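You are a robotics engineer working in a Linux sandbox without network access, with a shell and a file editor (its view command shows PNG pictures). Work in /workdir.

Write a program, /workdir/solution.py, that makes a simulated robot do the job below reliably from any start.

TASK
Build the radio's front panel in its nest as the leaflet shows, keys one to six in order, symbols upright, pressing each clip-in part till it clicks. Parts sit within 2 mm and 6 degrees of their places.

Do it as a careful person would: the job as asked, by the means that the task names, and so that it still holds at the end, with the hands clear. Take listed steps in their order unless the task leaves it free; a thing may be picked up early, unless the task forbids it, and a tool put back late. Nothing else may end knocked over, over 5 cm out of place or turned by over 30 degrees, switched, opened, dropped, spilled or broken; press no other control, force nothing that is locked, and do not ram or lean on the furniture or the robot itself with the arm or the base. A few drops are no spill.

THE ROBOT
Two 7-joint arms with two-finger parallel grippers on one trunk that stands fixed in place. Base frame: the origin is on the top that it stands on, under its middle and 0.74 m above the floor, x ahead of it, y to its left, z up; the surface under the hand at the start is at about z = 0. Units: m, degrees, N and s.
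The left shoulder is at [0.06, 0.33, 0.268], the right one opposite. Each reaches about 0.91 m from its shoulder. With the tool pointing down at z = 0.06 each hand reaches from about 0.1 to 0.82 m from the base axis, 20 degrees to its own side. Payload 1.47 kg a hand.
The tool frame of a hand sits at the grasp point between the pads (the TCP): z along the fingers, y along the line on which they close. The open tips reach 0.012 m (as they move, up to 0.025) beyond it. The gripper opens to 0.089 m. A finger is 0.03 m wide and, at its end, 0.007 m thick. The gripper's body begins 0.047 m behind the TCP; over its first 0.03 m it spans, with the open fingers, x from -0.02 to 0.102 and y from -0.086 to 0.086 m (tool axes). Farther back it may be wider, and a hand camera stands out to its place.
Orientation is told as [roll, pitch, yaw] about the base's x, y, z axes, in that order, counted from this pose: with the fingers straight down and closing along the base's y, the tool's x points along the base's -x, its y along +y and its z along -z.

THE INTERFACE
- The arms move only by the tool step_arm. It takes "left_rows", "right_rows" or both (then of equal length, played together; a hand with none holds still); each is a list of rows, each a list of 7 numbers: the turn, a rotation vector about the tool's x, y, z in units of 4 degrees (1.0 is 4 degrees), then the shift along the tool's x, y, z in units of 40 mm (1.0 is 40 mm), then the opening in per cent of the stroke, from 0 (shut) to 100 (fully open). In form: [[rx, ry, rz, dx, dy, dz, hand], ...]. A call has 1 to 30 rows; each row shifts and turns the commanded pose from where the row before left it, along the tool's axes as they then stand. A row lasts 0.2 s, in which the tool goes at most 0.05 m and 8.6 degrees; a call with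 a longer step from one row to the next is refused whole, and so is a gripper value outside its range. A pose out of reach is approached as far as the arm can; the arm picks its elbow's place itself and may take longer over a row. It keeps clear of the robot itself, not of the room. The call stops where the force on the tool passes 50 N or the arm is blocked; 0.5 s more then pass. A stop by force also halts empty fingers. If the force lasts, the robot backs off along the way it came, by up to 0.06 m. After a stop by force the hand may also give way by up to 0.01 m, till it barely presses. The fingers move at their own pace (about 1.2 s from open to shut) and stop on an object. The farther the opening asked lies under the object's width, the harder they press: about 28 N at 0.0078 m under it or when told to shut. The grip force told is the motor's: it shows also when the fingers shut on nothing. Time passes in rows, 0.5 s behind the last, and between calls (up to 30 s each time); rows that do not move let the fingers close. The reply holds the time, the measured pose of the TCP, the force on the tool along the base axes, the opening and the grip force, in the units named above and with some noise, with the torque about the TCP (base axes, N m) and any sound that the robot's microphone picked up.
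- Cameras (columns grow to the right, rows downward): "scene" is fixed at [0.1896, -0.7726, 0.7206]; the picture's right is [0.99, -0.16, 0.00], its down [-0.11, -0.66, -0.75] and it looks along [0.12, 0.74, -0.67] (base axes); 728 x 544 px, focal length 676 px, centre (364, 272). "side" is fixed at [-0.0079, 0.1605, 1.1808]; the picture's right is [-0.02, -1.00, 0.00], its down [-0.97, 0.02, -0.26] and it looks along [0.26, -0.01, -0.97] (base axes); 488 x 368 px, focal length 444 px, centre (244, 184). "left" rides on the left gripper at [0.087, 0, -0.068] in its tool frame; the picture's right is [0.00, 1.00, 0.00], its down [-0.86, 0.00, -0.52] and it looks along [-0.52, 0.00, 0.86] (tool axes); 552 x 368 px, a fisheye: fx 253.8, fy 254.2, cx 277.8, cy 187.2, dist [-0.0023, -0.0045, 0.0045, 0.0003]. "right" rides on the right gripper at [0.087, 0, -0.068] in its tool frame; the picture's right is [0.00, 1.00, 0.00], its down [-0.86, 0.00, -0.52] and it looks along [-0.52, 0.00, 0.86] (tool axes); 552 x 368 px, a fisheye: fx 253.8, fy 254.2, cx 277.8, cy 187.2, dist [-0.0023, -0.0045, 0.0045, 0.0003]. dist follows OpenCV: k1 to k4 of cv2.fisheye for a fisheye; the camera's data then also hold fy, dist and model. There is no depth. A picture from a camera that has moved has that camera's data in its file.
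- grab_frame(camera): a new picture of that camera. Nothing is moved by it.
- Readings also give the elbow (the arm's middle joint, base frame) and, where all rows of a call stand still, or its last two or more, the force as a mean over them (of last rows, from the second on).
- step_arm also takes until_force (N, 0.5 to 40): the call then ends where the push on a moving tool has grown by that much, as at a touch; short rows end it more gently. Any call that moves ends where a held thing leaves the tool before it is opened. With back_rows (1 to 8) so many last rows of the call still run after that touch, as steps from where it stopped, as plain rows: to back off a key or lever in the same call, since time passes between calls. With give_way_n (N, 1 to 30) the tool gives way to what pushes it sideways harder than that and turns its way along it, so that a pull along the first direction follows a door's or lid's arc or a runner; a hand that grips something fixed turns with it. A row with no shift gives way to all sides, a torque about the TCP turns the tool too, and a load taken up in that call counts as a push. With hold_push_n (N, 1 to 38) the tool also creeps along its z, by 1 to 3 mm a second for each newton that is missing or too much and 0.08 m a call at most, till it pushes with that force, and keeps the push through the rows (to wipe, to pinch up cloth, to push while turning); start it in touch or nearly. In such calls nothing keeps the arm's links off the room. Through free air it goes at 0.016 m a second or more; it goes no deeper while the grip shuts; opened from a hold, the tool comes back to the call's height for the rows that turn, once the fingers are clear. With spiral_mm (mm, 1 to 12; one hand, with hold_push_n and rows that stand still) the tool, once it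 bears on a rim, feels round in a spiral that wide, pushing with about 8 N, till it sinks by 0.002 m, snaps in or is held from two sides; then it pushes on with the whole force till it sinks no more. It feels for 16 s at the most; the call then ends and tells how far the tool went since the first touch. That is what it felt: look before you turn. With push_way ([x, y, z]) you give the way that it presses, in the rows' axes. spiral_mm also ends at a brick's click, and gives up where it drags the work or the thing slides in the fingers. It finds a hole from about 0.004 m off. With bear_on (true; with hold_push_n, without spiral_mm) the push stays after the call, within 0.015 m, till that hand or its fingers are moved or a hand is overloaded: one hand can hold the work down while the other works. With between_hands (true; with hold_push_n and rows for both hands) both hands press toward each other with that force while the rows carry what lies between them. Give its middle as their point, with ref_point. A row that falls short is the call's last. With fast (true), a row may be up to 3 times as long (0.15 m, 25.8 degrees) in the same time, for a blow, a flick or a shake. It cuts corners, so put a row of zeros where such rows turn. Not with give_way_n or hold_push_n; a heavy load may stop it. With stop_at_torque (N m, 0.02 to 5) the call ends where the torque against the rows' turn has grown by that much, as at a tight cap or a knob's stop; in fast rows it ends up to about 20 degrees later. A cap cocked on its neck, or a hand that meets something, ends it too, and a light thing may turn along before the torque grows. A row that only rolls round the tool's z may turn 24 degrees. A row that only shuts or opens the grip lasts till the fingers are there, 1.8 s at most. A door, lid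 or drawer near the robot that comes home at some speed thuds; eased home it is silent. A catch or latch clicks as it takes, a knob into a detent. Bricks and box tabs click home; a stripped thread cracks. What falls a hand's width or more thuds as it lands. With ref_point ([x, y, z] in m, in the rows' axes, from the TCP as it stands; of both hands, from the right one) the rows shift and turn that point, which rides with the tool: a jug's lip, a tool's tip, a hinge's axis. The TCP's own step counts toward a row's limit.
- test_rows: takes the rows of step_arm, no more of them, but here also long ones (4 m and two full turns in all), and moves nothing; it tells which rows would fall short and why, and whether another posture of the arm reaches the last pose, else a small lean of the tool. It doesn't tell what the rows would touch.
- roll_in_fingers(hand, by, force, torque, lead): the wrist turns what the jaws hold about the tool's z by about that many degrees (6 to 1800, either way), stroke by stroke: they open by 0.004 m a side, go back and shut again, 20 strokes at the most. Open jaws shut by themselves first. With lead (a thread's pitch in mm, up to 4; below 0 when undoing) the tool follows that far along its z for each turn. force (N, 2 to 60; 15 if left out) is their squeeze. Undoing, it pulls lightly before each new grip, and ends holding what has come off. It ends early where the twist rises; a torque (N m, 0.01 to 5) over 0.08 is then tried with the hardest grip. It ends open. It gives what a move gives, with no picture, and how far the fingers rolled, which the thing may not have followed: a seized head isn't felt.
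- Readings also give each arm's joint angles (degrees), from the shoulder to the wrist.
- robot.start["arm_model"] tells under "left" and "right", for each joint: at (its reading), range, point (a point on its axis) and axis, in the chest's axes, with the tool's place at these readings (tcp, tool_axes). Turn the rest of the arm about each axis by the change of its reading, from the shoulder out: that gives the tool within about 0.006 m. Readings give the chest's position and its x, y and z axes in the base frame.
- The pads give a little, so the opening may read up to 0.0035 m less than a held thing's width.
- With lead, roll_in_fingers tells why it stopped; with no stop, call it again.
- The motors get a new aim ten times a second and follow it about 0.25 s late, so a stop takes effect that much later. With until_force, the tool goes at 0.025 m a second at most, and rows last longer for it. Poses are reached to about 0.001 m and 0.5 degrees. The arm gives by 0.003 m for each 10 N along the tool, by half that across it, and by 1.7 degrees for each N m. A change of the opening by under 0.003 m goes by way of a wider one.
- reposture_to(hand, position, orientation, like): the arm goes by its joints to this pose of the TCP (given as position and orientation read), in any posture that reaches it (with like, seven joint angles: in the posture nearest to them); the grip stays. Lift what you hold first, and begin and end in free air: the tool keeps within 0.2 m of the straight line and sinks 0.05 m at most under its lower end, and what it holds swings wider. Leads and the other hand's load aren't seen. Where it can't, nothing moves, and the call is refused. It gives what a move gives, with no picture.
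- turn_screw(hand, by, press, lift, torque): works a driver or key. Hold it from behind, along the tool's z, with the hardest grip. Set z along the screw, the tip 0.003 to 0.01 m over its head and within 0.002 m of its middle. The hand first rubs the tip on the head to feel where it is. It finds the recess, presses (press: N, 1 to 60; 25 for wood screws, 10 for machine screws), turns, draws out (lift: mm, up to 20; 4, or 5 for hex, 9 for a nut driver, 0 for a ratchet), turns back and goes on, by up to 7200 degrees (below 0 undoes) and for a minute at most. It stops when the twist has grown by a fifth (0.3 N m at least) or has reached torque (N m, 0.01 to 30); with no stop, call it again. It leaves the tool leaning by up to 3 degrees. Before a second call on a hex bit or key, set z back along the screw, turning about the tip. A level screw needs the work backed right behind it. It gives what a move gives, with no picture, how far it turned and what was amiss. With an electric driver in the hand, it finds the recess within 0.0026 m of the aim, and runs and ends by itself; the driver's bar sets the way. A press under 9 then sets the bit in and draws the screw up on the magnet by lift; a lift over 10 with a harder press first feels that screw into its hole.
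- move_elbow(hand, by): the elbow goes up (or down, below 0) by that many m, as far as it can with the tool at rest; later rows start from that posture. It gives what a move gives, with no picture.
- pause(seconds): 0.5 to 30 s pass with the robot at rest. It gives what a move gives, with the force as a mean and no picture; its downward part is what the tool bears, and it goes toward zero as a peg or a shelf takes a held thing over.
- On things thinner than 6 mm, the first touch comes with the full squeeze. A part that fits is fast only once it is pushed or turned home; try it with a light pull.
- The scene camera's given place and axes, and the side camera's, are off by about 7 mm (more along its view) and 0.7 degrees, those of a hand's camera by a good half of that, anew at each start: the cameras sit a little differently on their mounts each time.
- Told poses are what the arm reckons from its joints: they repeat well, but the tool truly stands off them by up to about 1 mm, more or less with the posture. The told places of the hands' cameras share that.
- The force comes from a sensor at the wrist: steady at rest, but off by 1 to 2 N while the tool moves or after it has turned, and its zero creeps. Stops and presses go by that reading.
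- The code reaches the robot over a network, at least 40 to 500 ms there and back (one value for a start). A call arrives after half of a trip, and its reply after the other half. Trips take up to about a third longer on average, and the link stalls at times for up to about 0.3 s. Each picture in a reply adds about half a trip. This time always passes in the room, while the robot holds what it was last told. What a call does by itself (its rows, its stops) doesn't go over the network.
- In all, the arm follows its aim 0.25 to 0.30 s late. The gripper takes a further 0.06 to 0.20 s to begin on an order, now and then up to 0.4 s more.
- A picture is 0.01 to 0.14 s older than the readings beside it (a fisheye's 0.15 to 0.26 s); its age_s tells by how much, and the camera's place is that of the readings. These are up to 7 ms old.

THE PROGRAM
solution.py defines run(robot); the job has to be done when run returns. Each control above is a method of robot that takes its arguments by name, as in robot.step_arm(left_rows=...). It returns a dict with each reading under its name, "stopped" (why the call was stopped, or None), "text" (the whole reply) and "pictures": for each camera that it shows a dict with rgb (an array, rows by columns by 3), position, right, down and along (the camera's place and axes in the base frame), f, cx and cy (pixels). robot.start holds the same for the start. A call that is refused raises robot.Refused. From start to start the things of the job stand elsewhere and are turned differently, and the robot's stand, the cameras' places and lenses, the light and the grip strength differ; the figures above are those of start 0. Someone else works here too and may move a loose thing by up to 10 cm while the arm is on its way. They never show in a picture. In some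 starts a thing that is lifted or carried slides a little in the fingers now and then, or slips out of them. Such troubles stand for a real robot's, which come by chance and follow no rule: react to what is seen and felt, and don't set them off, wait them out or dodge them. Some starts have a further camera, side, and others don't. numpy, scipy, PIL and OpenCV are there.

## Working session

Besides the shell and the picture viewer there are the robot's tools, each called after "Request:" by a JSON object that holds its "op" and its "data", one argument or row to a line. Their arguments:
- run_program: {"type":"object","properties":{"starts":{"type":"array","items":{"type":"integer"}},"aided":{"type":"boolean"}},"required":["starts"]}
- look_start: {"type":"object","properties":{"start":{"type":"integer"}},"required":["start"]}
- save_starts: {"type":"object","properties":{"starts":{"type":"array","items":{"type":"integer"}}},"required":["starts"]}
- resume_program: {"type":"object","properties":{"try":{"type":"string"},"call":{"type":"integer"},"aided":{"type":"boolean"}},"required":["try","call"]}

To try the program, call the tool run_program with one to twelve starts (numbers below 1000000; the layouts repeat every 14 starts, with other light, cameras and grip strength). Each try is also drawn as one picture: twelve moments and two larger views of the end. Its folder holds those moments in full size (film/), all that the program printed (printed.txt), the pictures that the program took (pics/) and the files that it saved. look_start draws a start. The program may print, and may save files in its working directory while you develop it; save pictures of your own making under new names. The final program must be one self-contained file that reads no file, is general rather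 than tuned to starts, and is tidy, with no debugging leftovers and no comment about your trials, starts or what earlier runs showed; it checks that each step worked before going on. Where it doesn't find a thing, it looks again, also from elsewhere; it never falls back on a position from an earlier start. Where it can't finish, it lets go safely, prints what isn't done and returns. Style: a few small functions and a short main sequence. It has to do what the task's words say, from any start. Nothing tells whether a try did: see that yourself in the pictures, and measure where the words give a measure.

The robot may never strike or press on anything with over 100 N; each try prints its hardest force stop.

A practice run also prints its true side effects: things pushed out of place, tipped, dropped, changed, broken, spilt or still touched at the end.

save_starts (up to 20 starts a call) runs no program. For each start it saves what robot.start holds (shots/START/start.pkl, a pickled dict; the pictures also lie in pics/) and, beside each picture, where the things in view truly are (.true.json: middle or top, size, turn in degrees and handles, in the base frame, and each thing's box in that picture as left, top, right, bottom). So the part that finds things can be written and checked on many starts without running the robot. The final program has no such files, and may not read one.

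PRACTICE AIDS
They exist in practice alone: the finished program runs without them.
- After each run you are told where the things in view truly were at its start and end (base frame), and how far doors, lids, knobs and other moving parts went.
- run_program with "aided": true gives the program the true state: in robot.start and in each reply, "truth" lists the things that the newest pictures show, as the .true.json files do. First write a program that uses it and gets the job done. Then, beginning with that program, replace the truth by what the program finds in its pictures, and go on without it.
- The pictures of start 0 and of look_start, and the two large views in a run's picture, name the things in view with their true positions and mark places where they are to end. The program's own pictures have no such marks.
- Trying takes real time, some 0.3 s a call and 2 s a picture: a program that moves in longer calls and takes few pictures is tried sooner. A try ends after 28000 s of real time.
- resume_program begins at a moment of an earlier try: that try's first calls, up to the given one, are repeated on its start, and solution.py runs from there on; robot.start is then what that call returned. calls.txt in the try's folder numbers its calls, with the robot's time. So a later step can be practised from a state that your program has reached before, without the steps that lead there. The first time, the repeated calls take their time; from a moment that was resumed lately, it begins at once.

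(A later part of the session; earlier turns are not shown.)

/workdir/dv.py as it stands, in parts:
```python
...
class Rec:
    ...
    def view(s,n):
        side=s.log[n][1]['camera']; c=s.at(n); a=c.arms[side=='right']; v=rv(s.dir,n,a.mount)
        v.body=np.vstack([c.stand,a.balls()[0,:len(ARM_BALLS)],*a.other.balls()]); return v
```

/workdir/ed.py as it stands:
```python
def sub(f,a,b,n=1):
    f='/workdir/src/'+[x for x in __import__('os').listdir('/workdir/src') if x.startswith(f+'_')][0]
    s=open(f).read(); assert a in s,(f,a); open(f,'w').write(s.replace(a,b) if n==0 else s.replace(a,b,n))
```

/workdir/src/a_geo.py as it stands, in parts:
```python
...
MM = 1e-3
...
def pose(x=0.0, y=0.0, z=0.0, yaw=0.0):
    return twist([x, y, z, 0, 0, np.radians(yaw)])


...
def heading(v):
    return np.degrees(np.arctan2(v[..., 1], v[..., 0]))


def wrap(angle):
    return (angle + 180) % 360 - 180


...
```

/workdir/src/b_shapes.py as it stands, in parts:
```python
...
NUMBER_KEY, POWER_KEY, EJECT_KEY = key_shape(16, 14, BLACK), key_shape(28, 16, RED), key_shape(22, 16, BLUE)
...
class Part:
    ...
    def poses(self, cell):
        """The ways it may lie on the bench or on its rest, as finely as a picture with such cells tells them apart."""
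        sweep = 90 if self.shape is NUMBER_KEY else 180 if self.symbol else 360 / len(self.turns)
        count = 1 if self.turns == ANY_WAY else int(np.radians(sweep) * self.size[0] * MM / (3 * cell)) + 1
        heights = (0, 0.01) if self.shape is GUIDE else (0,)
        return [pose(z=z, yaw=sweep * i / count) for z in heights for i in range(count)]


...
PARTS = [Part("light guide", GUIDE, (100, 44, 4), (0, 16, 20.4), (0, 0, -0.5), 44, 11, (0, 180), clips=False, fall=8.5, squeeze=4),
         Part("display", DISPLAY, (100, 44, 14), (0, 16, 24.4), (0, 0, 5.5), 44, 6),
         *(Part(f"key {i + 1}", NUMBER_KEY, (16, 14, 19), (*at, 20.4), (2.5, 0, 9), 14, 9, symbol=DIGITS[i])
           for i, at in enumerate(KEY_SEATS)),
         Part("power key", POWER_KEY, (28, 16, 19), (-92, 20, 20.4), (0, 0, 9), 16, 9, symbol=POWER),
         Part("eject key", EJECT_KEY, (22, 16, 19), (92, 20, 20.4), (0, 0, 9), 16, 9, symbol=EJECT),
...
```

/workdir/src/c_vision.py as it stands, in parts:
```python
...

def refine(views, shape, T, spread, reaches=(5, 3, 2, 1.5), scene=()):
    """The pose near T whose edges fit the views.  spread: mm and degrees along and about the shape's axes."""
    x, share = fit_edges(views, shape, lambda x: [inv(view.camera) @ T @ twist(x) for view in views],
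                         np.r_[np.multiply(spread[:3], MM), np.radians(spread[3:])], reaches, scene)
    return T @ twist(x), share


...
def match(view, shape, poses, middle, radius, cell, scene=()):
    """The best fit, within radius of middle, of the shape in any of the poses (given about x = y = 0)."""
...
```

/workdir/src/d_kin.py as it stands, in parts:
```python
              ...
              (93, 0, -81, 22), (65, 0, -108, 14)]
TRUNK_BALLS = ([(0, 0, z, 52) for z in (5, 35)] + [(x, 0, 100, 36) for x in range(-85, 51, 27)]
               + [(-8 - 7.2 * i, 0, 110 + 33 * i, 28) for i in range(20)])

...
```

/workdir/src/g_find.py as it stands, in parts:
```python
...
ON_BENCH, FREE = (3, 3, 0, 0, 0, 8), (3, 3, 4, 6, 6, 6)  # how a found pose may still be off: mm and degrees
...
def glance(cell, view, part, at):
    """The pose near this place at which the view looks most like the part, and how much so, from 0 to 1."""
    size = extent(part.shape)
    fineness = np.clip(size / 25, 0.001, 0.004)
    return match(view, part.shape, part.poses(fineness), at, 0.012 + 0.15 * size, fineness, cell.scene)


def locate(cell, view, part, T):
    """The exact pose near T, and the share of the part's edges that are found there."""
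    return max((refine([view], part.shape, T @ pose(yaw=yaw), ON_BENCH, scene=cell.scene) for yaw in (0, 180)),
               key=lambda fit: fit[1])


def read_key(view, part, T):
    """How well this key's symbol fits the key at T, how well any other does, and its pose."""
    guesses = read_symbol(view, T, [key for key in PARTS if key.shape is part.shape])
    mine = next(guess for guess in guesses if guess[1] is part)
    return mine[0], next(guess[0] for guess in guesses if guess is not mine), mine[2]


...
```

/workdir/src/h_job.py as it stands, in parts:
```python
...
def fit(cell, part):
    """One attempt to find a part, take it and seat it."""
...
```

```bash
cd /workdir && cat src/f_cell.py src/g_find.py
```

```text
# ---------------------------------------------------------------- the workplace

CARRY = 0.072  # height of a carried part's underside
# Boxes that the arms keep out of, as two corners in the nest's frame.
FURNITURE = [((-2, -2, -1), (2, 2, 0)), ((-2, 0.43, -1), (2, 2, 2)), ((-2, -2, -1), (-0.82, 2, 2)),
             ((-2, -2, -1), (-0.58, -0.12, 2)), ((0.62, -2, -1), (2, 2, 0.15)),
             ((-0.138, -0.083, -1), (0.138, 0.083, 0.012)), ((-0.138, -0.067, -1), (0.138, 0.067, 0.029))]
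OVER_PARTS = [((-2, -2, -1), (2, 2, 0.035)), ((-0.145, -0.085, -1), (0.145, 0.085, 0.065))]
LEAFLET_BOX = ((-0.22, -0.02, -0.16), (0.22, 0.325, 0.008))
ANY_LEAFLET = ((-0.45, -0.02, -0.25), (0.45, 0.33, 0))


class Map:
    """The bench top, pieced together from the best picture of each place."""

    CELL = 0.003

    def __init__(self, nest):
        self.points = patch(nest @ pose(y=0.05, z=0.01), 0.594, self.CELL)[69:-69]
        self.features = np.zeros((*self.points.shape[:2], 4), np.float32)
        self.quality = np.zeros(self.points.shape[:2])
        self.views = np.full(self.points.shape[:2], None)
        self.focus = nest[:3, 3]

    def distance(self, place):
        return norm(self.points[..., :2] - place[:2], axis=-1)

    def add(self, view, scene):
        offset = view.eye - self.points
        quality = offset[..., 2] ** 3 / norm(offset, axis=-1) ** 4
        better = quality > np.maximum(0.8 * self.quality, 0.55)
        better[better] = view.sees(self.points[better], scene)
        self.features[better] = sample(view.features, view.project(self.points))[better]
        self.quality[better], self.views[better] = quality[better], view

    def forget(self, place, radius):
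        near = self.distance(place) < radius
        self.features[near], self.quality[near], self.focus = 0, 0, place

    def dismiss(self, place):
        """Count a place as looked for, even if no picture shows it."""
        self.quality[(self.distance(place) < 0.05) & (self.quality == 0)] = 0.01

    def hints(self, shape, poses):
        """Places that look somewhat like the shape, each with the view that shows it."""
        window = patch(pose(z=0.01), extent(shape) + MARGIN, self.CELL)
        rim = len(window) // 2
        seen, known = np.pad(self.features, ((rim,), (rim,), (0,))), np.pad(self.quality > 0.1, rim)
        scores = np.max([likeness(seen, known, shape, T, window, np.array([0, 0, 9.0])) for T in poses], 0)
        scores *= self.quality > 0.1
        for _ in range(10):
            best = np.unravel_index(scores.argmax(), scores.shape)
            if scores[best] > 0.5:
                yield self.points[best], self.views[best]
            scores[self.distance(self.points[best]) < extent(shape) + 0.012] = 0

    def blank(self):
        """How much around the place that is most worth a look is unseen, from 0 to 1, and that place."""
        unseen = np.float32(self.quality == 0)
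        worth = cv2.GaussianBlur(unseen, (0, 0), 30, borderType=cv2.BORDER_CONSTANT) * cv2.erode(unseen, np.ones((5, 5)))
        best = np.unravel_index((worth / (0.15 + self.distance(self.focus))).argmax(), worth.shape)
        return worth[best], self.points[best]


class Cell:
    """The robot at its bench, and what it knows of it."""

    def __init__(self, robot):
        self.robot, self.state, self.sounds = robot, robot.start, ""
        self.arms = [Arm(self, side) for side in ("left", "right")]
        self.stand = np.vstack([np.array(TRUNK_BALLS) * MM, *(arm.chain.column for arm in self.arms)])
        self.random = np.random.default_rng(0)
        self.nest, self.map, self.scene, self.solids, self.airspace = None, None, [], [], []

    def furnish(self, nest, leaflet=None):
        """Set out what stands on the bench.  A leaflet that has not been seen may be anywhere behind the nest."""
        self.nest, self.map = nest, Map(nest)
        self.scene = [(NEST_OUTLINE, nest)]
        self.solids = [(nest, *box) for box in FURNITURE]
        if leaflet is None:
            self.solids.append((nest @ pose(y=0.15) @ LEAFLET_LEAN, *ANY_LEAFLET))
        else:
            self.solids.append((leaflet, *LEAFLET_BOX))
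            self.scene.append((LEAFLET_OUTLINE, leaflet))
        self.airspace = self.solids + [(nest, *box) for box in OVER_PARTS]
        above = trace(self.scene, np.array([0, 0, 50.0]), self.map.points.reshape(-1, 3) - [0, 0, 50])[0]
        self.map.quality.flat[above < 1] = 0.01

    def reach(self, tools, costs, opening, arms, drop=0.0):
        """Ways to bring a hand down onto one of the tool poses, the cheapest first: (arm, index, postures)."""
        ways, hand = [], hand_balls(opening)
        for arm, swivel in itertools.product(arms, (0, -30, 30)):
            above, reached = arm.chain.solve(pose(z=drop) @ tools, arm.chain.guess(tools, swivel))
            there, lowered = arm.chain.solve(tools, above)
            high, low = arm.chain.balls(above, hand), arm.chain.balls(there, hand)
            spare_high, spare_low = arm.clearance(high, self.airspace), arm.clearance(low, self.solids)
            cost = (costs + seconds(arm.joints, above) + abs(swivel) / 15 + self.random.uniform(0, 0.5, len(tools))
                    + 4 * ramp(np.minimum(spare_high[:, 0], spare_low[:, 0]), 0.035, 0)
                    + sum(5 * (abs(above - q)[:, :4].max(1) < 6) for _, q in arm.refused)
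                    + 2 * ramp(spare_low[:, -1], 0.015, 0) + 3 * ramp(there[:, 3], 60, 30)
                    + 3 * (ball_gaps(low, arm.other.balls()).min(1) < 0.03))
            free = reached & lowered & (spare_high.min(1) > 0) & (spare_low.min(1) > 0)
            ways += [(cost[i], arm, i, np.array([above[i], there[i]])) for i in np.flatnonzero(free)]
        return [way[1:] for way in sorted(ways, key=lambda way: way[0])]

    def approach(self, ways, tools):
        """Take the first of the ways that proves to be open.  Gives its arm and index."""
        for arm, index, postures in itertools.islice(ways, 6):
            with suppress(NoWay):
                arm.go(postures, tools[index])
                return arm, index
        raise NoWay("no hand can get there")

    def look(self, target, distance, toward=(0, 0, 1), arms=None):
        """Take a picture of a point from about this distance and direction, and add it to the map."""
        choices = grid(range(0, 360, 20), (0, 16, 32, -16), (1, 1.3, 1.8))
        sight = np.array([-0.276, 0, 0.961])  # from the camera past the fingers, in the tool frame
        tools = np.array([pose(*target, yaw) @ turn(pitch=pitch) @ DOWN @ pose(*-CAMERA[:3, 3] - far * distance * sight)
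                          for yaw, pitch, far in choices])
        astray = np.degrees(np.arccos(np.clip(-tools[:, :3, :3] @ sight @ toward / norm(toward), -1, 1)))
        costs = (astray / 10) ** 2 + abs(choices[:, 1]) / 16 + 10 * (choices[:, 2] - 1)
        arms = arms or self.arms
        arm, _ = self.approach(self.reach(tools, costs, max(arm.gap for arm in arms), arms), tools)
        view = arm.picture()
        self.map.add(view, self.scene)
        return view


# ---------------------------------------------------------------- finding things

ON_BENCH, FREE = (3, 3, 0, 0, 0, 8), (3, 3, 4, 6, 6, 6)  # how a found pose may still be off: mm and degrees


def spot_nest(view):
    """The nest's pose, found by its green board, and how well it fits the picture."""
    green = cv2.morphologyEx(np.uint8(view.features[..., 3] > 0.5), cv2.MORPH_CLOSE, np.ones((7, 7)))
    _, _, stats, centres = cv2.connectedComponentsWithStats(green)
    fits = [(None, 0)]
    for i in 1 + np.argsort(-stats[1:, cv2.CC_STAT_AREA])[:2]:
        ray = view.camera[:3, :3] @ view.rays(centres[i])
        if ray[2] < -0.3 and stats[i, cv2.CC_STAT_AREA] > 500:
            middle = view.eye + ray * (0.022 - view.eye[2]) / ray[2]
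            fits.append(match(view, NEST, [pose(yaw=yaw) for yaw in range(0, 360, 6)], middle, 0.08, 0.004))
    return max(fits, key=lambda fit: fit[1])


def find_nest(cell):
    """Look for the nest from where the hands are, then from higher up and with the cameras turned."""
    for yaw in (0, -40, 80, 40, -160):
        for arm in cell.arms if yaw else ():
            arm.slide(pose(-0.02, 0, 0.03) @ arm.tool @ pose(yaw=yaw), until_force=8)
        views = [arm.picture() for arm in cell.arms]
        (nest, score), view = max(zip(map(spot_nest, views), views), key=lambda fit: fit[0][1])
        note("nest", nest, score)
        if score > 0.79:
            return max((refine([view], NEST, nest @ pose(yaw=yaw), (10, 10, 0, 0, 0, 5), (6, 4, 3, 2))
                        for yaw in (0, 180)), key=lambda fit: fit[1])[0]
    raise Trouble("the nest is not to be seen")


def calibrate(cell, arm):
    """Find, from four sides, both where the nest is for this arm and how its camera sits on the hand."""
    def nest(x):
        return cell.nest @ twist([x[0], x[1], 0, 0, 0, x[2]])

    views = []
    for distance in (0.19, 0.24):
        views += [cell.look(apply(cell.nest, (0.06 * x, 0, 0.025)), distance, cell.nest[:3, :3] @ (x, y, 5), [arm])
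                  for x, y in ((1, 1), (-1, 1), (-1, -1), (1, -1))]
        x, share = fit_edges(views, NEST, lambda x: [inv(view.camera @ twist(x[3:])) @ nest(x) for view in views],
                             np.array([0.01, 0.01, 0.05, 0.004, 0.004, 0.004, 0.009, 0.009, 0.009]), (10, 6, 3, 2, 1.5))
        note("calibrate " + arm.side, nest(x), x[3:] * 1000, share)
        if share > 0.6:
            arm.nest, arm.mount = nest(x), arm.mount @ twist(x[3:])
            return
    raise Trouble("the nest does not look as it should")


def find_leaflet(cell):
    """The pose of the leaflet's face, by its lower edge, or None."""
    poses = [pose(yaw=heading(cell.nest[:3, 0]) + yaw) @ LEAFLET_LEAN for yaw in np.arange(-21, 22, 1.5)]
    for x in (0, -0.15, 0.15):
        foot = apply(cell.nest, (x, 0.22, 0))
        leaflet, score = match(cell.look(foot, 0.4, cell.nest[:3, :3] @ (0, -0.55, 1)), LEAFLET, poses, foot, 0.2, 0.004)
        note("leaflet", inv(cell.nest) @ leaflet, score)
        if score > 0.8:
            return leaflet
    return None


def glance(cell, view, part, at):
    """The pose near this place at which the view looks most like the part, and how much so, from 0 to 1."""
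    size = extent(part.shape)
    fineness = np.clip(size / 25, 0.001, 0.004)
    return match(view, part.shape, part.poses(fineness), at, 0.012 + 0.15 * size, fineness, cell.scene)


def locate(cell, view, part, T):
    """The exact pose near T, and the share of the part's edges that are found there."""
    return max((refine([view], part.shape, T @ pose(yaw=yaw), ON_BENCH, scene=cell.scene) for yaw in (0, 180)),
               key=lambda fit: fit[1])


def read_key(view, part, T):
    """How well this key's symbol fits the key at T, how well any other does, and its pose."""
    guesses = read_symbol(view, T, [key for key in PARTS if key.shape is part.shape])
    mine = next(guess for guess in guesses if guess[1] is part)
    return mine[0], next(guess[0] for guess in guesses if guess is not mine), mine[2]


def best_guess(cell, part, visited):
    """How well the pictures so far show the part where it most likely is, and that place."""
    guesses = [(0, None)]
    for at, view in cell.map.hints(part.shape, part.poses(0.005)):
        T, score = glance(cell, view, part, at)
        if part.symbol and score > 0.5:
            mine, rival, _ = read_key(view, part, locate(cell, view, part, T)[0])
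            note("    symbol", mine, rival)
            legible = ramp(max(mine, rival), 0.5, 0.85)
            score += legible * (0.1 + np.clip(4 * (mine - rival), -0.4, 0.3))
        note("    examine", T, score)
        if all(norm(T[:2, 3] - place[:2]) > 0.012 for place in visited):
            guesses.append((score, apply(T, (0, 0, part.size[2] / 2 * MM))))
        if guesses[-1][0] > (1.1 if part.symbol else 0.85):
            break
    return max(guesses, key=lambda guess: guess[0])


def inspect(cell, part, at):
    """Look closely at a place.  Gives the part's pose there and the view, or None."""
    cell.map.forget(at, extent(part.shape) + 0.005)
    view = cell.look(at, 0.12 + 0.6 * extent(part.shape))
    T, score = glance(cell, view, part, at)
    T, share = locate(cell, view, part, T)
    mine, rival, T = read_key(view, part, T) if part.symbol else (1, 0, T)
    note(" close", T, score, share, mine, rival, part=part)
    if 2 * score + share > (1.7 if part.symbol else 2.2) and mine > max(0.78, rival + 0.015):
        return T, view
    return None


def find(cell, part):
    """The part's pose, and the close view that shows it."""
    visited = []
    for _ in range(25):
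        (score, at), (unseen, blank) = best_guess(cell, part, visited), cell.map.blank()
        note(" guess", score, at, unseen, blank)
        with suppress(NoWay):
            if score > 0.55 + min(0.4 * unseen, 0.2) or (at is not None and not unseen):
                visited.append(at)
                if found := inspect(cell, part, at):
                    return found
            elif unseen:
                cell.map.dismiss(blank)
                cell.look(blank, 0.33)
            else:
                break
    cell.map.forget(cell.nest[:3, 3], np.inf)
    raise Trouble("it is not to be seen")
```

```bash
cd /workdir && cat src/h_job.py src/z_dev.py; cat mk.sh ed.py; cat dv.py
```

```text
# ---------------------------------------------------------------- the job

SLACK = 0.01  # the fingers open this much wider than a part


def grasps(part):
    """Poses of the tool in the part's frame that hold it across its depth, and how awkward each is."""
    choices = grid(ANY_WAY if part.turns == ANY_WAY else (0, 180), (0, -15, 15, -30, 30))
    tools = []
    for yaw, pitch in choices:
        lean = np.sin(np.radians(pitch))
        tips = pose(*np.add(part.tips, (0, 0, 15 * abs(lean) * (1 - abs(lean)))) * MM, yaw) @ turn(pitch=pitch)
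        tools.append(tips @ pose(-0.015 * lean, 0, fingertip(part.width)) @ DOWN)
    return np.array(tools), abs(choices[:, 1]) / 2


def seatings(cell, arm, part, grasp):
    """The ways to bring the part, so held, to its seat, and the tool's poses when it is home."""
    homes = np.array([arm.nest @ pose(*np.multiply(part.seat, MM), yaw) @ grasp for yaw in part.turns])
    drop = CARRY - (part.seat[2] + part.entry) * MM
    return cell.reach(pose(z=part.entry * MM) @ homes, 0, part.width, [arm], drop), homes


def clutter(view, part, T, tools):
    """For each pose of the tool, how much of the room for its fingers is taken by other things."""
    feet = grid((-0.016, -0.008, 0, 0.008, 0.016), np.outer((-1, 1), part.width / 2 + np.array([0.006, 0.012, 0.018])).flat, [0.022])
    points = np.array([apply(tool, feet) for tool in tools])
    return np.mean(sample(view.features[..., 0], view.project(points)) * view.sees(points, [(part.shape, T)]), 1)


def pick(cell, part, T, view):
    """Take the part from the bench.  Gives the arm that holds it and the tool's pose in the part's frame."""
    holds, costs = grasps(part)
    ways = cell.reach(pose(z=0.002) @ T @ holds, costs + 20 * clutter(view, part, T, T @ holds), part.width + SLACK, cell.arms, CARRY - T[2, 3])
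    ways = (way for way in ways if seatings(cell, way[0], part, holds[way[1]])[0])
    arm, index = cell.approach(ways, pose(z=CARRY - T[2, 3]) @ T @ holds)
    arm.grip(part.width + SLACK)
    view = arm.picture()
    now, share = refine([view], part.shape, T, ON_BENCH, scene=cell.scene)
    note(" hover", now, share, arm.side, index, part=part)
    if share < 0.5 or norm(now[:3, 3] - T[:3, 3]) > 0.004:
        cell.map.forget(T[:3, 3], 0.12 + extent(part.shape))
        cell.map.add(view, cell.scene)
        raise Trouble("it has been moved")
    target = now @ holds[index]
    arm.slide(pose(z=0.025) @ target)
    arm.push(0.025, 4, 0.003)
    if arm.tool[2, 3] > target[2, 3] + 0.002:
        arm.rise(CARRY)
        raise Trouble("the fingers met something")
    arm.grip(part.width - part.squeeze * MM)
    cell.map.forget(T[:3, 3], 0.012 + extent(part.shape))
    grasp = inv(now) @ arm.tool
    grasp[:3, 3] -= grasp[:3, 1] * (grasp[:3, 1] @ (grasp[:3, 3] - holds[index][:3, 3]))  # the fingers centre it
    spots = grid(*(np.linspace(5 - side / 2, side / 2 - 5, side // 30 + 2) for side in part.size[:2]), [10]) * MM
    arm.load = np.c_[apply(inv(grasp), spots), np.full(len(spots), 0.01)]
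    arm.rise(CARRY - T[2, 3])
    return arm, grasp, now


def let_go(arm, part):
    """Open the fingers a little and draw them away upward."""
    arm.load = []
    arm.grip(part.width + 0.0036)
    arm.rise(CARRY + 0.028 - arm.tool[2, 3])


def press_home(arm, home):
    """Press ever harder on a part that is nearly home, till it clicks.  Tells whether it did."""
    for force in (15, 21, 28):
        if "snap" not in arm.cell.sounds and arm.tool[2, 3] < home[2, 3] + 0.0045:
            arm.push(0.016, force)
            note(" more", inv(home) @ arm.tool, force, arm.cell.sounds)
    return "snap" in arm.cell.sounds


def lower(arm, part, home):
    """Bring the part down to its seat and, if it clips in, press till it clicks.  Tells whether it is home."""
    entry = pose(z=part.entry * MM) @ home
    arm.slide(pose(z=0.004) @ entry, 0.012)
    arm.slide(entry)
    arm.cell.sounds = ""
    arm.push(part.entry * MM + 0.006, 9 if part.clips else 3)
    note(" down", (arm.tool - home)[:3, 3] * 1000, arm.cell.sounds, part=part)
    if not part.clips:
        return arm.tool[2, 3] < home[2, 3] + (part.fall + 1.5) * MM
    if not press_home(arm, home):
        arm.rub(np.zeros((10, 6)), spiral_mm=3, hold_push_n=12)
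        note(" spiral", (arm.tool - home)[:3, 3] * 1000, arm.cell.sounds, part=part)
    return press_home(arm, home)


def settle(arm, part, home):
    """Feel whether a part that was let fall lies flat in its seat; if not, rub it about till it does."""
    level = apply(arm.nest, (0, 0, (part.seat[2] + part.size[2]) * MM))[2] + fingertip(0)
    arm.grip(0)
    for size in (0.004, 0.006, 0.008, 0):
        arm.slide(pose(z=level + 0.016 - home[2, 3]) @ home, 0.012)
        arm.push(0.02, 3)
        note(" feel", arm.tool[2, 3] - level, part=part)
        if arm.tool[2, 3] < level + 0.001 or not size:
            break
        corners = size * np.array([(0, 0), (0, 1), (0, -1), (0, 0), (1, 0), (-1, 0), (0, 0)])
        arm.rub([(0, 0, 0, *leg / 0.16, 0) for leg in np.diff(corners, axis=0) for _ in range(4)], hold_push_n=4)
    seated = abs(arm.tool[2, 3] - level) < 0.002
    arm.rise(CARRY + 0.028 - arm.tool[2, 3])
    if not seated:
        raise Trouble("it does not lie in its seat")


def put_down(cell, arm, part, grasp, T):
    tools = np.array([T @ grasp])
    cell.approach(cell.reach(pose(z=0.004) @ tools, 0, part.width, [arm], CARRY), pose(z=CARRY) @ tools)
    arm.slide(pose(z=0.02) @ tools[0])
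    arm.push(0.025, 3, 0.0015)
    let_go(arm, part)


def fit(cell, part):
    """One attempt to find a part, take it and seat it."""
    T, view = find(cell, part)
    arm, grasp, T = pick(cell, part, T, view)
    ways, homes = seatings(cell, arm, part, grasp)
    try:
        _, index = cell.approach(ways, pose(z=CARRY - part.seat[2] * MM) @ homes)
        view = arm.picture()
        held, share = refine([view], part.shape, view.tool @ inv(grasp), (2, 0.5, 0, 0, 0, 1))
        note(" held", grasp @ inv(view.tool) @ held, share, "exp", view.tool @ inv(grasp) @ pose(z=part.size[2] / 2 * MM), part=part)
        _DEV.setdefault("grasps", {})[_DEV["n"]] = (part.name, grasp)
        if not lower(arm, part, homes[index]):
            arm.slide(pose(z=CARRY - part.seat[2] * MM) @ homes[index], 0.012)
            raise Trouble("it does not go into its seat")
        let_go(arm, part)
    finally:
        if len(arm.load):
            put_down(cell, arm, part, grasp, T)
    if part.fall:
        settle(arm, part, homes[index])


def set_up(cell):
    nest = find_nest(cell)
    cell.furnish(nest)
    for arm in cell.arms:
        arm.grip(0.03)
    for arm in cell.arms:
        calibrate(cell, arm)
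    cell.furnish(cell.arms[0].nest, find_leaflet(cell))


def run(robot):
    cell = Cell(robot)
    set_up(cell)
    for part in PARTS:
        for _ in range(3):
            try:
                note("== " + part.name)
                fit(cell, part)
                note(" done", cell.sounds, part=part)
                break
            except Trouble as trouble:
                note("TROUBLE", trouble, part=part)
                print(f"{part.name}: {trouble}")
        else:
            return




# ---- dev wrapper (not part of the final program)
import pickle as _pk, time as _time, traceback as _tb
np.set_printoptions(suppress=True, precision=2, linewidth=220)
_DEV = dict(log=[], n=0, truth=[], t=0, cell=None, out=None, t0=_time.time())
_NAMES = {"light guide": "guide", "display": "display", "power key": "power", "eject key": "eject", "bezel": "bezel", "slot trim": "trim",
          "left ring": "ring", "right ring": "ring", "left knob": "fascia knob", "right knob": "fascia knob",
          **{f"key {i + 1}": w for i, w in enumerate("one two three four five six".split())}}


def _fmt(x):
    if isinstance(x, np.ndarray) and x.shape == (4, 4):
        return "<%.1f %.1f %.1f | %.1f %.1f %.1f>" % (*x[:3, 3] * 1000, *Rotation.from_matrix(x[:3, :3]).as_euler("xyz", degrees=True))
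    if isinstance(x, (float, np.floating)):
        return "%.3f" % x
    return str(x)


def _w(s):
    if _DEV["out"] is None:
        _DEV["out"] = open("notes.txt", "w")
    _DEV["out"].write(s + "\n"); _DEV["out"].flush()


def note(tag, *a, part=None):
    s = f"{_DEV['t']:.0f}s #{_DEV['n']} {tag} " + " ".join(map(_fmt, a))
    if part is not None:
        s += "".join(f"  TRUE {np.array(t['centre']) * 1000} {t['yaw']} {t['tilt']}" for t in _DEV["truth"] if _NAMES[part.name] in t["name"])
    _w(s)


class _Spy:
    def __init__(s, robot):
        s.r, s.start, s.Refused = robot, robot.start, robot.Refused
        s.last = robot.start

    def __getattr__(s, name):
        def f(**k):
            _DEV["n"] += 1
            try:
                d = getattr(s.r, name)(**k)
            except s.r.Refused as e:
                _DEV["n"] -= 1
                note("REFUSED", name, str(e)[:100], k.get("hand"), np.array(k.get("like", 0)), s.last["left_joint angles"], s.last["right_joint angles"]); raise
            _DEV["t"] = d.get("t", _DEV["t"]); _DEV["truth"] = d.get("truth", _DEV["truth"])
            if name == "grab_frame":
                p = dict(d["pictures"][k["camera"]]); p["rgb"] = cv2.imencode(".png", p["rgb"])[1]
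                _pk.dump((k["camera"], p, {a: b for a, b in s.last.items() if a not in ("pictures", "text")}, d.get("truth")), open("v%04d.pkl" % _DEV["n"], "wb"))
            else:
                s.last = d
                side = k.get("hand") or ("left" if "left_rows" in k else "right" if "right_rows" in k else None)
                if side:
                    _w(f"      . #{_DEV['n']} {d['t']} {name[:4]} {side[0]} {np.array(d[side + '_position']) * 1000} {d[side + '_orientation']} F{d[side + '_contact_force']} g{d[side + '_finger_gap'] * 1000:.1f}/{d[side + '_grasp_force']} {(d['stopped'] or '')[:110]} {d.get('heard') or ''}")
            _DEV["log"].append((_DEV["n"], name, k, {a: b for a, b in d.items() if a not in ("pictures", "text")}))
            return d
        return f


_run = run
_cell_init = Cell.__init__
def _ci(self, robot):
    _DEV["cell"] = self; _cell_init(self, robot)
Cell.__init__ = _ci


def run(robot):
    try:
        globals().get("dev_main", _run)(_Spy(robot))
    except Exception:
        _w(_tb.format_exc()); print(_tb.format_exc()[-900:])
    c = _DEV["cell"]
    _pk.dump(dict(log=_DEV["log"], start={a: b for a, b in robot.start.items() if a != "pictures"},
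                  grasps=_DEV.get("grasps"), cal={a.side: (a.mount, getattr(a, "nest", None)) for a in c.arms}, scene=[T for _, T in c.scene]), open("log.pkl", "wb"))
    print("dev: robot time", _DEV["t"], "real", round(_time.time() - _DEV["t0"]), "cpu", round(_time.process_time()))
#!/bin/sh
cd /workdir; cat src/[a-h]_*.py src/z_dev.py "$@" > solution.py
def sub(f,a,b,n=1):
    f='/workdir/src/'+[x for x in __import__('os').listdir('/workdir/src') if x.startswith(f+'_')][0]
    s=open(f).read(); assert a in s,(f,a); open(f,'w').write(s.replace(a,b) if n==0 else s.replace(a,b,n))
"dev helpers"
import glob,pickle,time,os,json,sys
for _f in sorted(glob.glob('/workdir/src/[a-h]_*.py')): exec(compile(open(_f).read(),_f,'exec'))
from vis import sheet,NOM
np.set_printoptions(suppress=True,precision=2,linewidth=220)
def toolof(d,s):
    T=pose(*d[s+'_position']); T[:3,:3]=Rotation.from_euler('xyz',d[s+'_orientation'],degrees=True).as_matrix(); return T@DOWN
def lv(f):
    d,l=pickle.load(open(f,'rb')); s=list(d['pictures'])[0]; return View(d['pictures'][s],toolof(l,s),NOM.copy(),l[s+'_finger_gap'],np.zeros((0,4)))
def sv(n,s):
    d=pickle.load(open(f'shots/{n}/start.pkl','rb')); return View(d['pictures'][s],toolof(d,s),NOM.copy(),d[s+'_finger_gap'],np.zeros((0,4)))
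def over(v,things,z=2,crop=True,scene=(),gamma=0.8,found=False,text=None,pad=25):
    im=cv2.resize((255*(np.clip(v.rgb,0,255)/255)**gamma).astype(np.uint8)[...,::-1],None,fx=z,fy=z,interpolation=cv2.INTER_CUBIC); A=[]
    for shape,T in things:
        p,q,n,w=v.edges(shape,inv(v.camera)@T,1.5,scene)
        u=np.round((v.project(apply(T,p))+.5)*z-.5).astype(int); im[u[:,1],u[:,0]]=(0,0,255); A.append(u)
        if found: u=np.round((q[w>0]+.5)*z-.5).astype(int); im[u[:,1],u[:,0]]=(0,255,0)
    A=np.vstack(A) if A else []
    if crop and len(A): a=np.maximum(A.min(0)-pad,0); b=A.max(0)+pad; im=im[a[1]:b[1],a[0]:b[0]].copy()
    if text: cv2.putText(im,text,(2,12),0,0.4,(0,255,255))
    return im
def xyy(T): return np.r_[T[:3,3]*1000,heading(T[:3,0])]
STARTS=sorted(int(x) for x in os.listdir('/workdir/shots'))
def rv(d,n,mount=None):
    "view n of a recorded run"
    s,p,l,tr=pickle.load(open(f'{d}/v{n:04d}.pkl','rb')); p['rgb']=cv2.imdecode(p['rgb'],1)
    if mount is None: mount=pickle.load(open(f'{d}/log.pkl','rb'))['cal'][s][0] if os.path.exists(f'{d}/log.pkl') else CAMERA
    v=View(p,toolof(l,s),mount,l[s+'_finger_gap'],np.zeros((0,4))); v.raw=p['rgb']; v.truth=tr; v.state=l; v.side=s; return v
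def note(*a,**k): pass
class Rec:
    "a recorded run: cell at any call, views with body"
    class Refused(Exception): pass
    def __init__(s,d):
        s.dir=d if '/' in d else glob.glob(f'/workdir/runs/{d}*')[0]; s.L=pickle.load(open(s.dir+'/log.pkl','rb')); s.start=s.L['start']; s.log={n:(a,k,r) for n,a,k,r in s.L['log']}
        s.cell=Cell(s); s.cell.furnish(*s.L['scene'][:2]); s.pics=sorted(int(f[-8:-4]) for f in glob.glob(s.dir+'/v*.pkl'))
        for a in s.cell.arms: a.mount,a.nest=s.L['cal'][a.side]
    def at(s,n):
        while n and 'left_position' not in s.log[n][2]: n-=1
        s.cell.state=s.log[n][2] if n else s.start; return s.cell
    def view(s,n):
        side=s.log[n][1]['camera']; c=s.at(n); a=c.arms[side=='right']; v=rv(s.dir,n,a.mount)
        v.body=np.vstack([c.stand,a.balls()[0,:len(ARM_BALLS)],*a.other.balls()]); return v
```

View /workdir/start0/pics/000_scene.png

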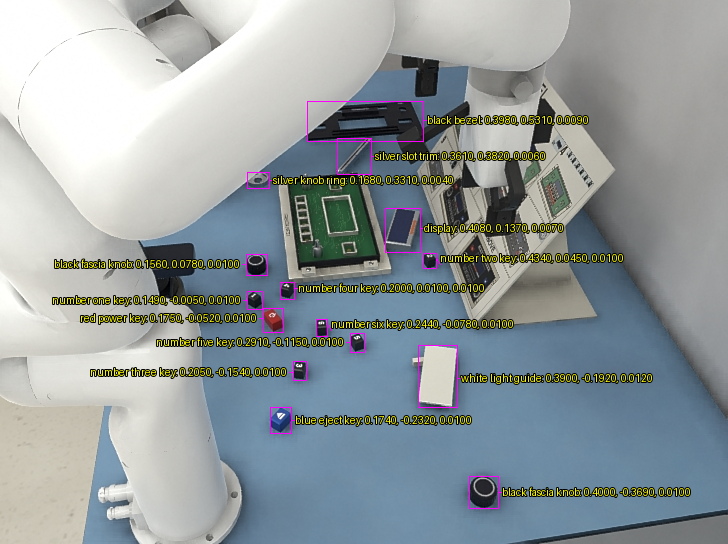

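```bash
cd /workdir && ls runs | tr '\n' ' '; cat x_common.py; cat mock.py; cat nt.sh sh.sh; cat t9.py
```

```text
002_start6 003_start0 005_start14 006_start0 007_start28 008_start0 009_start0 010_start0 011_start0 012_start0 013_start0 014_start0 015_start0 015_start1 016_start14 017_start14 018_start14 019_start0 019_start1 019_start3 019_start4 019_start8 019_start9 020_start14 021_start14 
def dev_cell(robot,nest=pose(0.287,0.170,0,-90),leaf=pose(0.069,0.185,0,-1)):
    cell=Cell(robot); cell.furnish(nest,nest@leaf@LEAFLET_LEAN)
    for a in cell.arms: a.nest=nest
    return cell
def tru(word): return [(t['centre'],t['yaw'],t['tilt'],t['foot_top_z']) for t in _DEV['truth'] if word in t['name']]
def rep(tag,arm,word): print(tag,_DEV['n'],arm.tool[:3,3]*1000,arm.reading('contact_force'),arm.gap,arm.reading('grasp_force'),arm.cell.state.get('heard'),(arm.cell.state['stopped'] or '')[12:60],tru(word))
"kinematic mock robot rendering my own shapes; catches plain bugs"
import sys,glob,pickle,os,time
for _f in sorted(glob.glob('/workdir/src/[a-z]_*.py')): exec(compile(open(_f).read(),_f,'exec'))
from tr import truth
class Mock:
    class Refused(Exception): pass
    def __init__(s,n):
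        s.start=pickle.load(open(f'/workdir/shots/{n}/start.pkl','rb')); s.d={k:v for k,v in s.start.items() if k!='pictures'}
        s.ch={k:Chain(s.start,k) for k in('left','right')}; s.T={k:s.ch[k].poses(np.array(s.d[k+'_joint angles']))[0] for k in s.ch}
        s.N=pose(0.295,-0.17,0,-45) if n%14 in(1,6,8,13) else pose(0.287,0.17,0,-90)
        s.fixed=[(NEST,s.N),([Prism(rect(420,305,0,152.5),-0.1,0,WHITE)],s.N@pose(0.03,0.265)@LEAFLET_LEAN)]; s.things=[]; s.held=None
        for t in truth(n):
            p=next(p for p in PARTS if _NAMES[p.name] in t['name']); sh=list(p.shape)
            if p.symbol:
                for st in p.symbol:
                    st=np.reshape(st,(-1,2))/10
                    for a,b in zip(st,st[1:]):
                        u=(b-a)/norm(b-a)*.7; v=u[::-1]*[-1,1]; sh.append(Prism(np.array([a-u/2-v,b+u/2-v,b+u/2+v,a-u/2+v]),19,19.05,WHITE))
            s.things.append([sh,pose(*t['centre'][:2],0.01 if p.shape is GUIDE else 0,t['yaw']),p])
    def rep(s,k,**x):
        s.d=dict(s.d); T=s.T[k]; s.d[k+'_position']=T[:3,3].tolist(); s.d[k+'_orientation']=np.round(Rotation.from_matrix((T@DOWN)[:3,:3]).as_euler('xyz',degrees=True),1).tolist(); s.d.update(stopped=None,heard=None); s.d.update(x)
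        if s.held and s.held[0]==k: s.held[1][1]=T@s.held[2]
        return s.d
    def pause(s,seconds): s.d['t']+=seconds; return s.rep('left')
    def reposture_to(s,hand,position,orientation,like):
        T=twist([*position,*Rotation.from_euler('xyz',orientation,degrees=True).as_rotvec()])@DOWN; q,ok=s.ch[hand].solve(T[None],np.array(like)); s.T[hand]=T
        s.d['t']=round(s.d['t']+1+abs(q[0]-s.d[hand+'_joint angles']).max()/45,1); return s.rep(hand,**{hand+'_joint angles':q[0].tolist()})
    def step_arm(s,left_rows=None,right_rows=None,**o):
        k='left' if left_rows else 'right'; x={}
        for r in left_rows or right_rows:
            assert norm(r[3:6])*.04<=.05 and norm(r[:3])*4<=8.6,r
            s.T[k]=s.T[k]@twist([*np.multiply(r[3:6],.04),*np.radians(np.multiply(r[:3],4))]); s.rep(k); s.d['t']=round(s.d['t']+.2,1)
            if s.held and 'until_force' in o:
                p=s.held[1][2]; L=inv(s.N)@s.held[1][1]
                if L[2,3]<((p.seat[2]+p.fall)*MM if abs(L[0,3])<.12 and abs(L[1,3])<.07 else 0): x=dict(stopped="row's line",heard='snap'); break
            if not s.held and 'until_force' in o and r[6]==0 and s.T[k][2,3]<.0489: x=dict(stopped="row's line"); break
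        g=r[6]/100*STROKE
        if s.held and s.held[0]==k and g>s.held[1][2].width: s.held=None
        for t in s.things:
            if not s.held and g<t[2].width<s.d[k+'_finger_gap'] and norm(apply(s.T[k],(0,0,.025))-t[1][:3,3])<.026: s.held=(k,t,inv(s.T[k])@t[1])
        x[k+'_finger_gap']=s.held[1][2].width if s.held and s.held[0]==k else g
        x[k+'_joint angles']=s.ch[k].solve(s.T[k][None],np.array(s.d[k+'_joint angles']))[0][0].tolist()
        return s.rep(k,**x)
    def grab_frame(s,camera):
        p=dict(s.start['pictures'][camera]); v=View.__new__(View); v.focal=np.array([p['f'],p['fy']]); v.centre=np.array([p['cx'],p['cy']])-.4; v.bend=np.r_[p['dist'][::-1],1]; v.tool=s.T[camera]; v.mount=CAMERA
        px=np.stack(np.meshgrid(np.arange(552),np.arange(368)),-1).reshape(-1,2); R=v.rays(px)@v.camera[:3,:3].T; col=np.tile(BENCH,(len(R),1)); dep=np.full(len(R),np.inf)
        for sh,T in s.fixed+[t[:2] for t in s.things]:
            c=T[:3,3]-v.eye; m=np.flatnonzero(norm(np.cross(R,c),axis=1)<extent(sh)); d,cc=trace([(sh,T)],v.eye,R[m]); b=d<dep[m]; dep[m[b]]=d[b]; col[m[b]]=np.nan_to_num(cc[b],nan=110)
        p['rgb']=np.uint8(cv2.GaussianBlur(col.reshape(368,552,3),(0,0),0.6)); return dict(pictures={camera:p})
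if __name__=='__main__':
    m=Mock(int(sys.argv[1])); os.makedirs('/tmp/mock'+sys.argv[1],exist_ok=True); os.chdir('/tmp/mock'+sys.argv[1])
    import cProfile,pstats; cProfile.run('run(m)','prof'); pstats.Stats('prof',stream=open('prof.txt','w')).sort_stats('cumtime').print_stats('workdir',40)
#!/bin/sh
grep -v "^      \.\|    symbol\|    examine" $1/notes.txt | cut -c1-${2:-170}
#!/bin/sh
# sh.sh dir from to [width]
awk -v a=$2 -v b=$3 '{ if (match($0,/#[0-9]+/)) { n=substr($0,RSTART+1,RLENGTH-1)+0; if (n>=a && n<=b) print } }' $1/notes.txt | grep -v "   examine\|   symbol\| guess" | sed 's/^      \. //; s/stopped in row \([0-9]*\) ([a-z]* hand): the force on the tool changed by as much as was asked; the commanded pose now[ l]*/UF\1 /' | cut -c1-${4:-200}
from dv import *
import re
ims=[];C=[]
for d in ('019_start0','019_start1','019_start4','019_start3'):
    R=Rec(d)
    for l in open(R.dir+'/notes.txt'):
        m=re.match(r'\d+s #(\d+)  close <(\S+) (\S+)',l)
        if m:
            n=int(m[1]); at=np.array([float(m[2]),float(m[3]),9.5])*MM; v=R.view(n)
            t=[t for t in v.truth if 'key' in t['name'] and norm(at[:2]-t['centre'][:2])<.006]
            if t: C.append((R,n,v,at,t[0]))
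NAMES={"power key": "power", "eject key": "eject",**{f"key {i + 1}": w for i, w in enumerate("one two three four five six".split())}}
print(len(C))
for R,n,v,at,t in C:
    part=next(p for p in PARTS if p.name in NAMES and NAMES[p.name] in t['name']); T,s=glance(R.cell,v,part,at)
    e=lambda T:round((heading(T[:3,0])-t['yaw']+45)%90-45)
    out=[]
    for re_ in ((5,3,2,1.5),(5,5,4,3,3,2,1.5)):
        T2,sh=refine([v],part.shape,T,(3,3,0,0,0,15),re_,R.cell.scene); out.append((e(T2),round(float(sh),2)))
    if abs(e(T))>6 or sh<0.7:
        print(R.dir[-6:],n,part.name,round(s,2),e(T),out); u=v.project(at).astype(int)
        f=v.features[u[1]-45:u[1]+45,u[0]-45:u[0]+45,0]; ims.append(np.vstack([cv2.resize(np.uint8(np.clip(v.rgb,0,255))[u[1]-45:u[1]+45,u[0]-45:u[0]+45,::-1],None,fx=2,fy=2),cv2.resize(np.uint8(np.dstack([f]*3)*255),None,fx=2,fy=2)]))
cv2.imwrite('v/a.png',np.hstack(ims[:8]))
```

```bash
cd /workdir && cp -r src src_bak_0500 && python3 - <<'E'
from ed import sub
sub('b','''        sweep = 90 if self.shape is NUMBER_KEY else 180 if self.symbol else 360 / len(self.turns)
''','''        sweep = 180 if self.symbol else 360 / len(self.turns)
''')
sub('g','''    return max((refine([view], part.shape, T @ pose(yaw=yaw), ON_BENCH, scene=cell.scene) for yaw in (0, 180)),
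               key=lambda fit: fit[1])''','''    return max((refine([view], part.shape, T @ pose(yaw=yaw), ON_BENCH, scene=cell.scene)
                for yaw in (range(0, 180, 30) if part.symbol else (0, 180))), key=lambda fit: fit[1])''')
sub('c','reaches=(5, 3, 2, 1.5)','reaches=(5, 5, 4, 3, 2, 1.5)')
sub('g','(3, 3, 0, 0, 0, 8)','(3, 3, 0, 0, 0, 15)')
sub('d','''[(x, 0, 100, 36) for x in range(-85, 51, 27)]
''','''[(x, 0, 100, 36) for x in range(-85, 0, 27)]
               + [(x, y, 92, 17) for x in (18, 38, 58) for y in (-12, 12)]
''')
E
cat > t10.py <<'E'
from dv import *
import re
C=[]
for d in ('019_start0','019_start1','019_start4','019_start3'):
    R=Rec(d)
    for l in open(R.dir+'/notes.txt'):
        m=re.match(r'\d+s #(\d+)  close <(\S+) (\S+)',l)
        if m:
            n=int(m[1]); at=np.array([float(m[2]),float(m[3]),9.5])*MM; v=R.view(n)
            t=[t for t in v.truth if 'key' in t['name'] and norm(at[:2]-t['centre'][:2])<.006]
            if t: C.append((R,n,v,at,t[0]))
NAMES={"power key": "power", "eject key": "eject",**{f"key {i + 1}": w for i, w in enumerate("one two three four five six".split())}}
for R,n,v,at,t in C:
    part=next(p for p in PARTS if p.name in NAMES and NAMES[p.name] in t['name']); T,s=glance(R.cell,v,part,at)
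    t0=time.time(); T2,sh=locate(R.cell,v,part,T); dt=time.time()-t0; m,r,T3=read_key(v,part,T2)
    print(R.dir[-6:],n,part.name,'%.2f %.2f sym %.2f %.2f'%(s,sh,m,r),np.round(wrap(heading(T3[:3,0])-t['yaw'])),np.round((T3[:2,3]-t['centre'][:2])*1000,1),'%.2fs'%dt)
E
python3 t10.py
```

```text
start0 117 key 3 0.81 0.83 sym 0.93 0.73 0.0 [0.  0.7] 0.10s
start0 120 key 1 0.84 0.94 sym 0.96 0.65 0.0 [ 0.2 -0.7] 0.12s
start0 141 key 2 0.84 0.76 sym 0.96 0.73 0.0 [-1.2  0. ] 0.12s
start0 161 key 3 0.80 0.79 sym 0.94 0.74 0.0 [ 0.1 -0.4] 0.13s
start0 184 key 4 0.82 0.96 sym 0.97 0.53 0.0 [ 0.3 -1.1] 0.12s
start0 205 key 5 0.86 0.90 sym 0.95 0.90 0.0 [-1.3 -0.6] 0.10s
start0 225 key 6 0.83 0.83 sym 0.95 0.77 -0.0 [-1.2 -1. ] 0.10s
start0 245 power key 0.86 0.95 sym 0.90 0.71 0.0 [-0.3 -0.8] 0.14s
start0 265 eject key 0.85 0.85 sym 0.98 0.19 0.0 [ 0.2 -0.6] 0.10s
start1 96 key 1 0.91 0.87 sym 0.94 0.64 0.0 [-0.1 -0.5] 0.09s
start1 117 key 2 0.83 0.94 sym 0.91 0.69 -1.0 [0.1 0.4] 0.13s
start1 124 key 5 0.81 0.76 sym 0.92 0.88 -0.0 [ 0.1 -0.6] 0.12s
start1 153 key 6 0.89 0.90 sym 0.93 0.74 -0.0 [-0.3 -0.9] 0.22s
start1 177 key 4 0.88 0.82 sym 0.94 0.53 1.0 [ 0.7 -0.9] 0.14s
start1 183 key 3 0.87 0.89 sym 0.92 0.75 -0.0 [ 0.2 -1.3] 0.14s
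start1 210 key 2 0.82 0.94 sym 0.92 0.69 -1.0 [-0.3  0.6] 0.13s
start1 230 key 3 0.89 0.93 sym 0.88 0.72 1.0 [-1.   1.1] 0.13s
start1 252 key 4 0.83 0.82 sym 0.95 0.52 0.0 [ 0.1 -0.9] 0.14s
start1 255 key 5 0.83 0.75 sym 0.92 0.87 -0.0 [ 0.  -0.5] 0.11s
start1 337 key 6 0.89 0.90 sym 0.94 0.75 -0.0 [-0.5 -0.8] 0.12s
start1 343 key 4 0.85 0.94 sym 0.95 0.51 0.0 [ 0.2 -0.7] 0.13s
start1 349 key 5 0.86 0.92 sym 0.93 0.87 -0.0 [ 0.2 -0.6] 0.13s
start1 415 key 4 0.88 0.93 sym 0.95 0.55 -0.0 [ 0.5 -0.7] 0.12s
start1 434 key 5 0.85 0.83 sym 0.92 0.89 -1.0 [ 0.2 -0.3] 0.10s
start1 454 key 6 0.80 0.94 sym 0.94 0.76 -1.0 [-0.3 -0.3] 0.09s
start1 475 power key 0.88 0.76 sym 0.88 0.69 -0.0 [0.1 0.2] 0.15s
start1 497 eject key 0.89 0.95 sym 0.95 0.18 1.0 [ 0.4 -0.7] 0.16s
start4 96 key 1 0.86 0.93 sym 0.96 0.66 -0.0 [-0.5  0. ] 0.13s
start4 119 key 2 0.83 0.70 sym 0.92 0.69 -0.0 [-0.8 -0.5] 0.13s
start4 140 key 3 0.84 0.94 sym 0.89 0.72 -0.0 [-1.2 -0.2] 0.09s
start4 160 key 4 0.82 0.75 sym 0.91 0.51 0.0 [-0.1 -0.8] 0.15s
start4 166 key 5 0.84 0.83 sym 0.90 0.86 1.0 [-0.1 -0.7] 0.15s
start4 213 key 6 0.83 0.72 sym 0.95 0.78 -0.0 [-0.5 -0.3] 0.15s
start4 276 key 4 0.87 0.93 sym 0.97 0.58 0.0 [-0.1  0. ] 0.14s
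start4 297 key 5 0.79 0.77 sym 0.94 0.89 1.0 [0.1 0.2] 0.15s
start4 318 key 6 0.79 0.96 sym 0.95 0.77 -0.0 [0.1 0.5] 0.15s
start4 338 power key 0.86 0.96 sym 0.92 0.72 -0.0 [0.6 0.5] 0.16s
start4 358 eject key 0.86 0.75 sym 0.92 0.19 -1.0 [-0.4  0.5] 0.15s
start3 160 key 1 0.87 0.89 sym 0.95 0.64 -1.0 [ 0.6 -0.2] 0.15s
start3 163 key 1 0.86 0.88 sym 0.96 0.64 -0.0 [ 0.7 -0.3] 0.11s
start3 166 key 1 0.87 0.90 sym 0.95 0.62 -0.0 [ 0.7 -0.3] 0.14s
```

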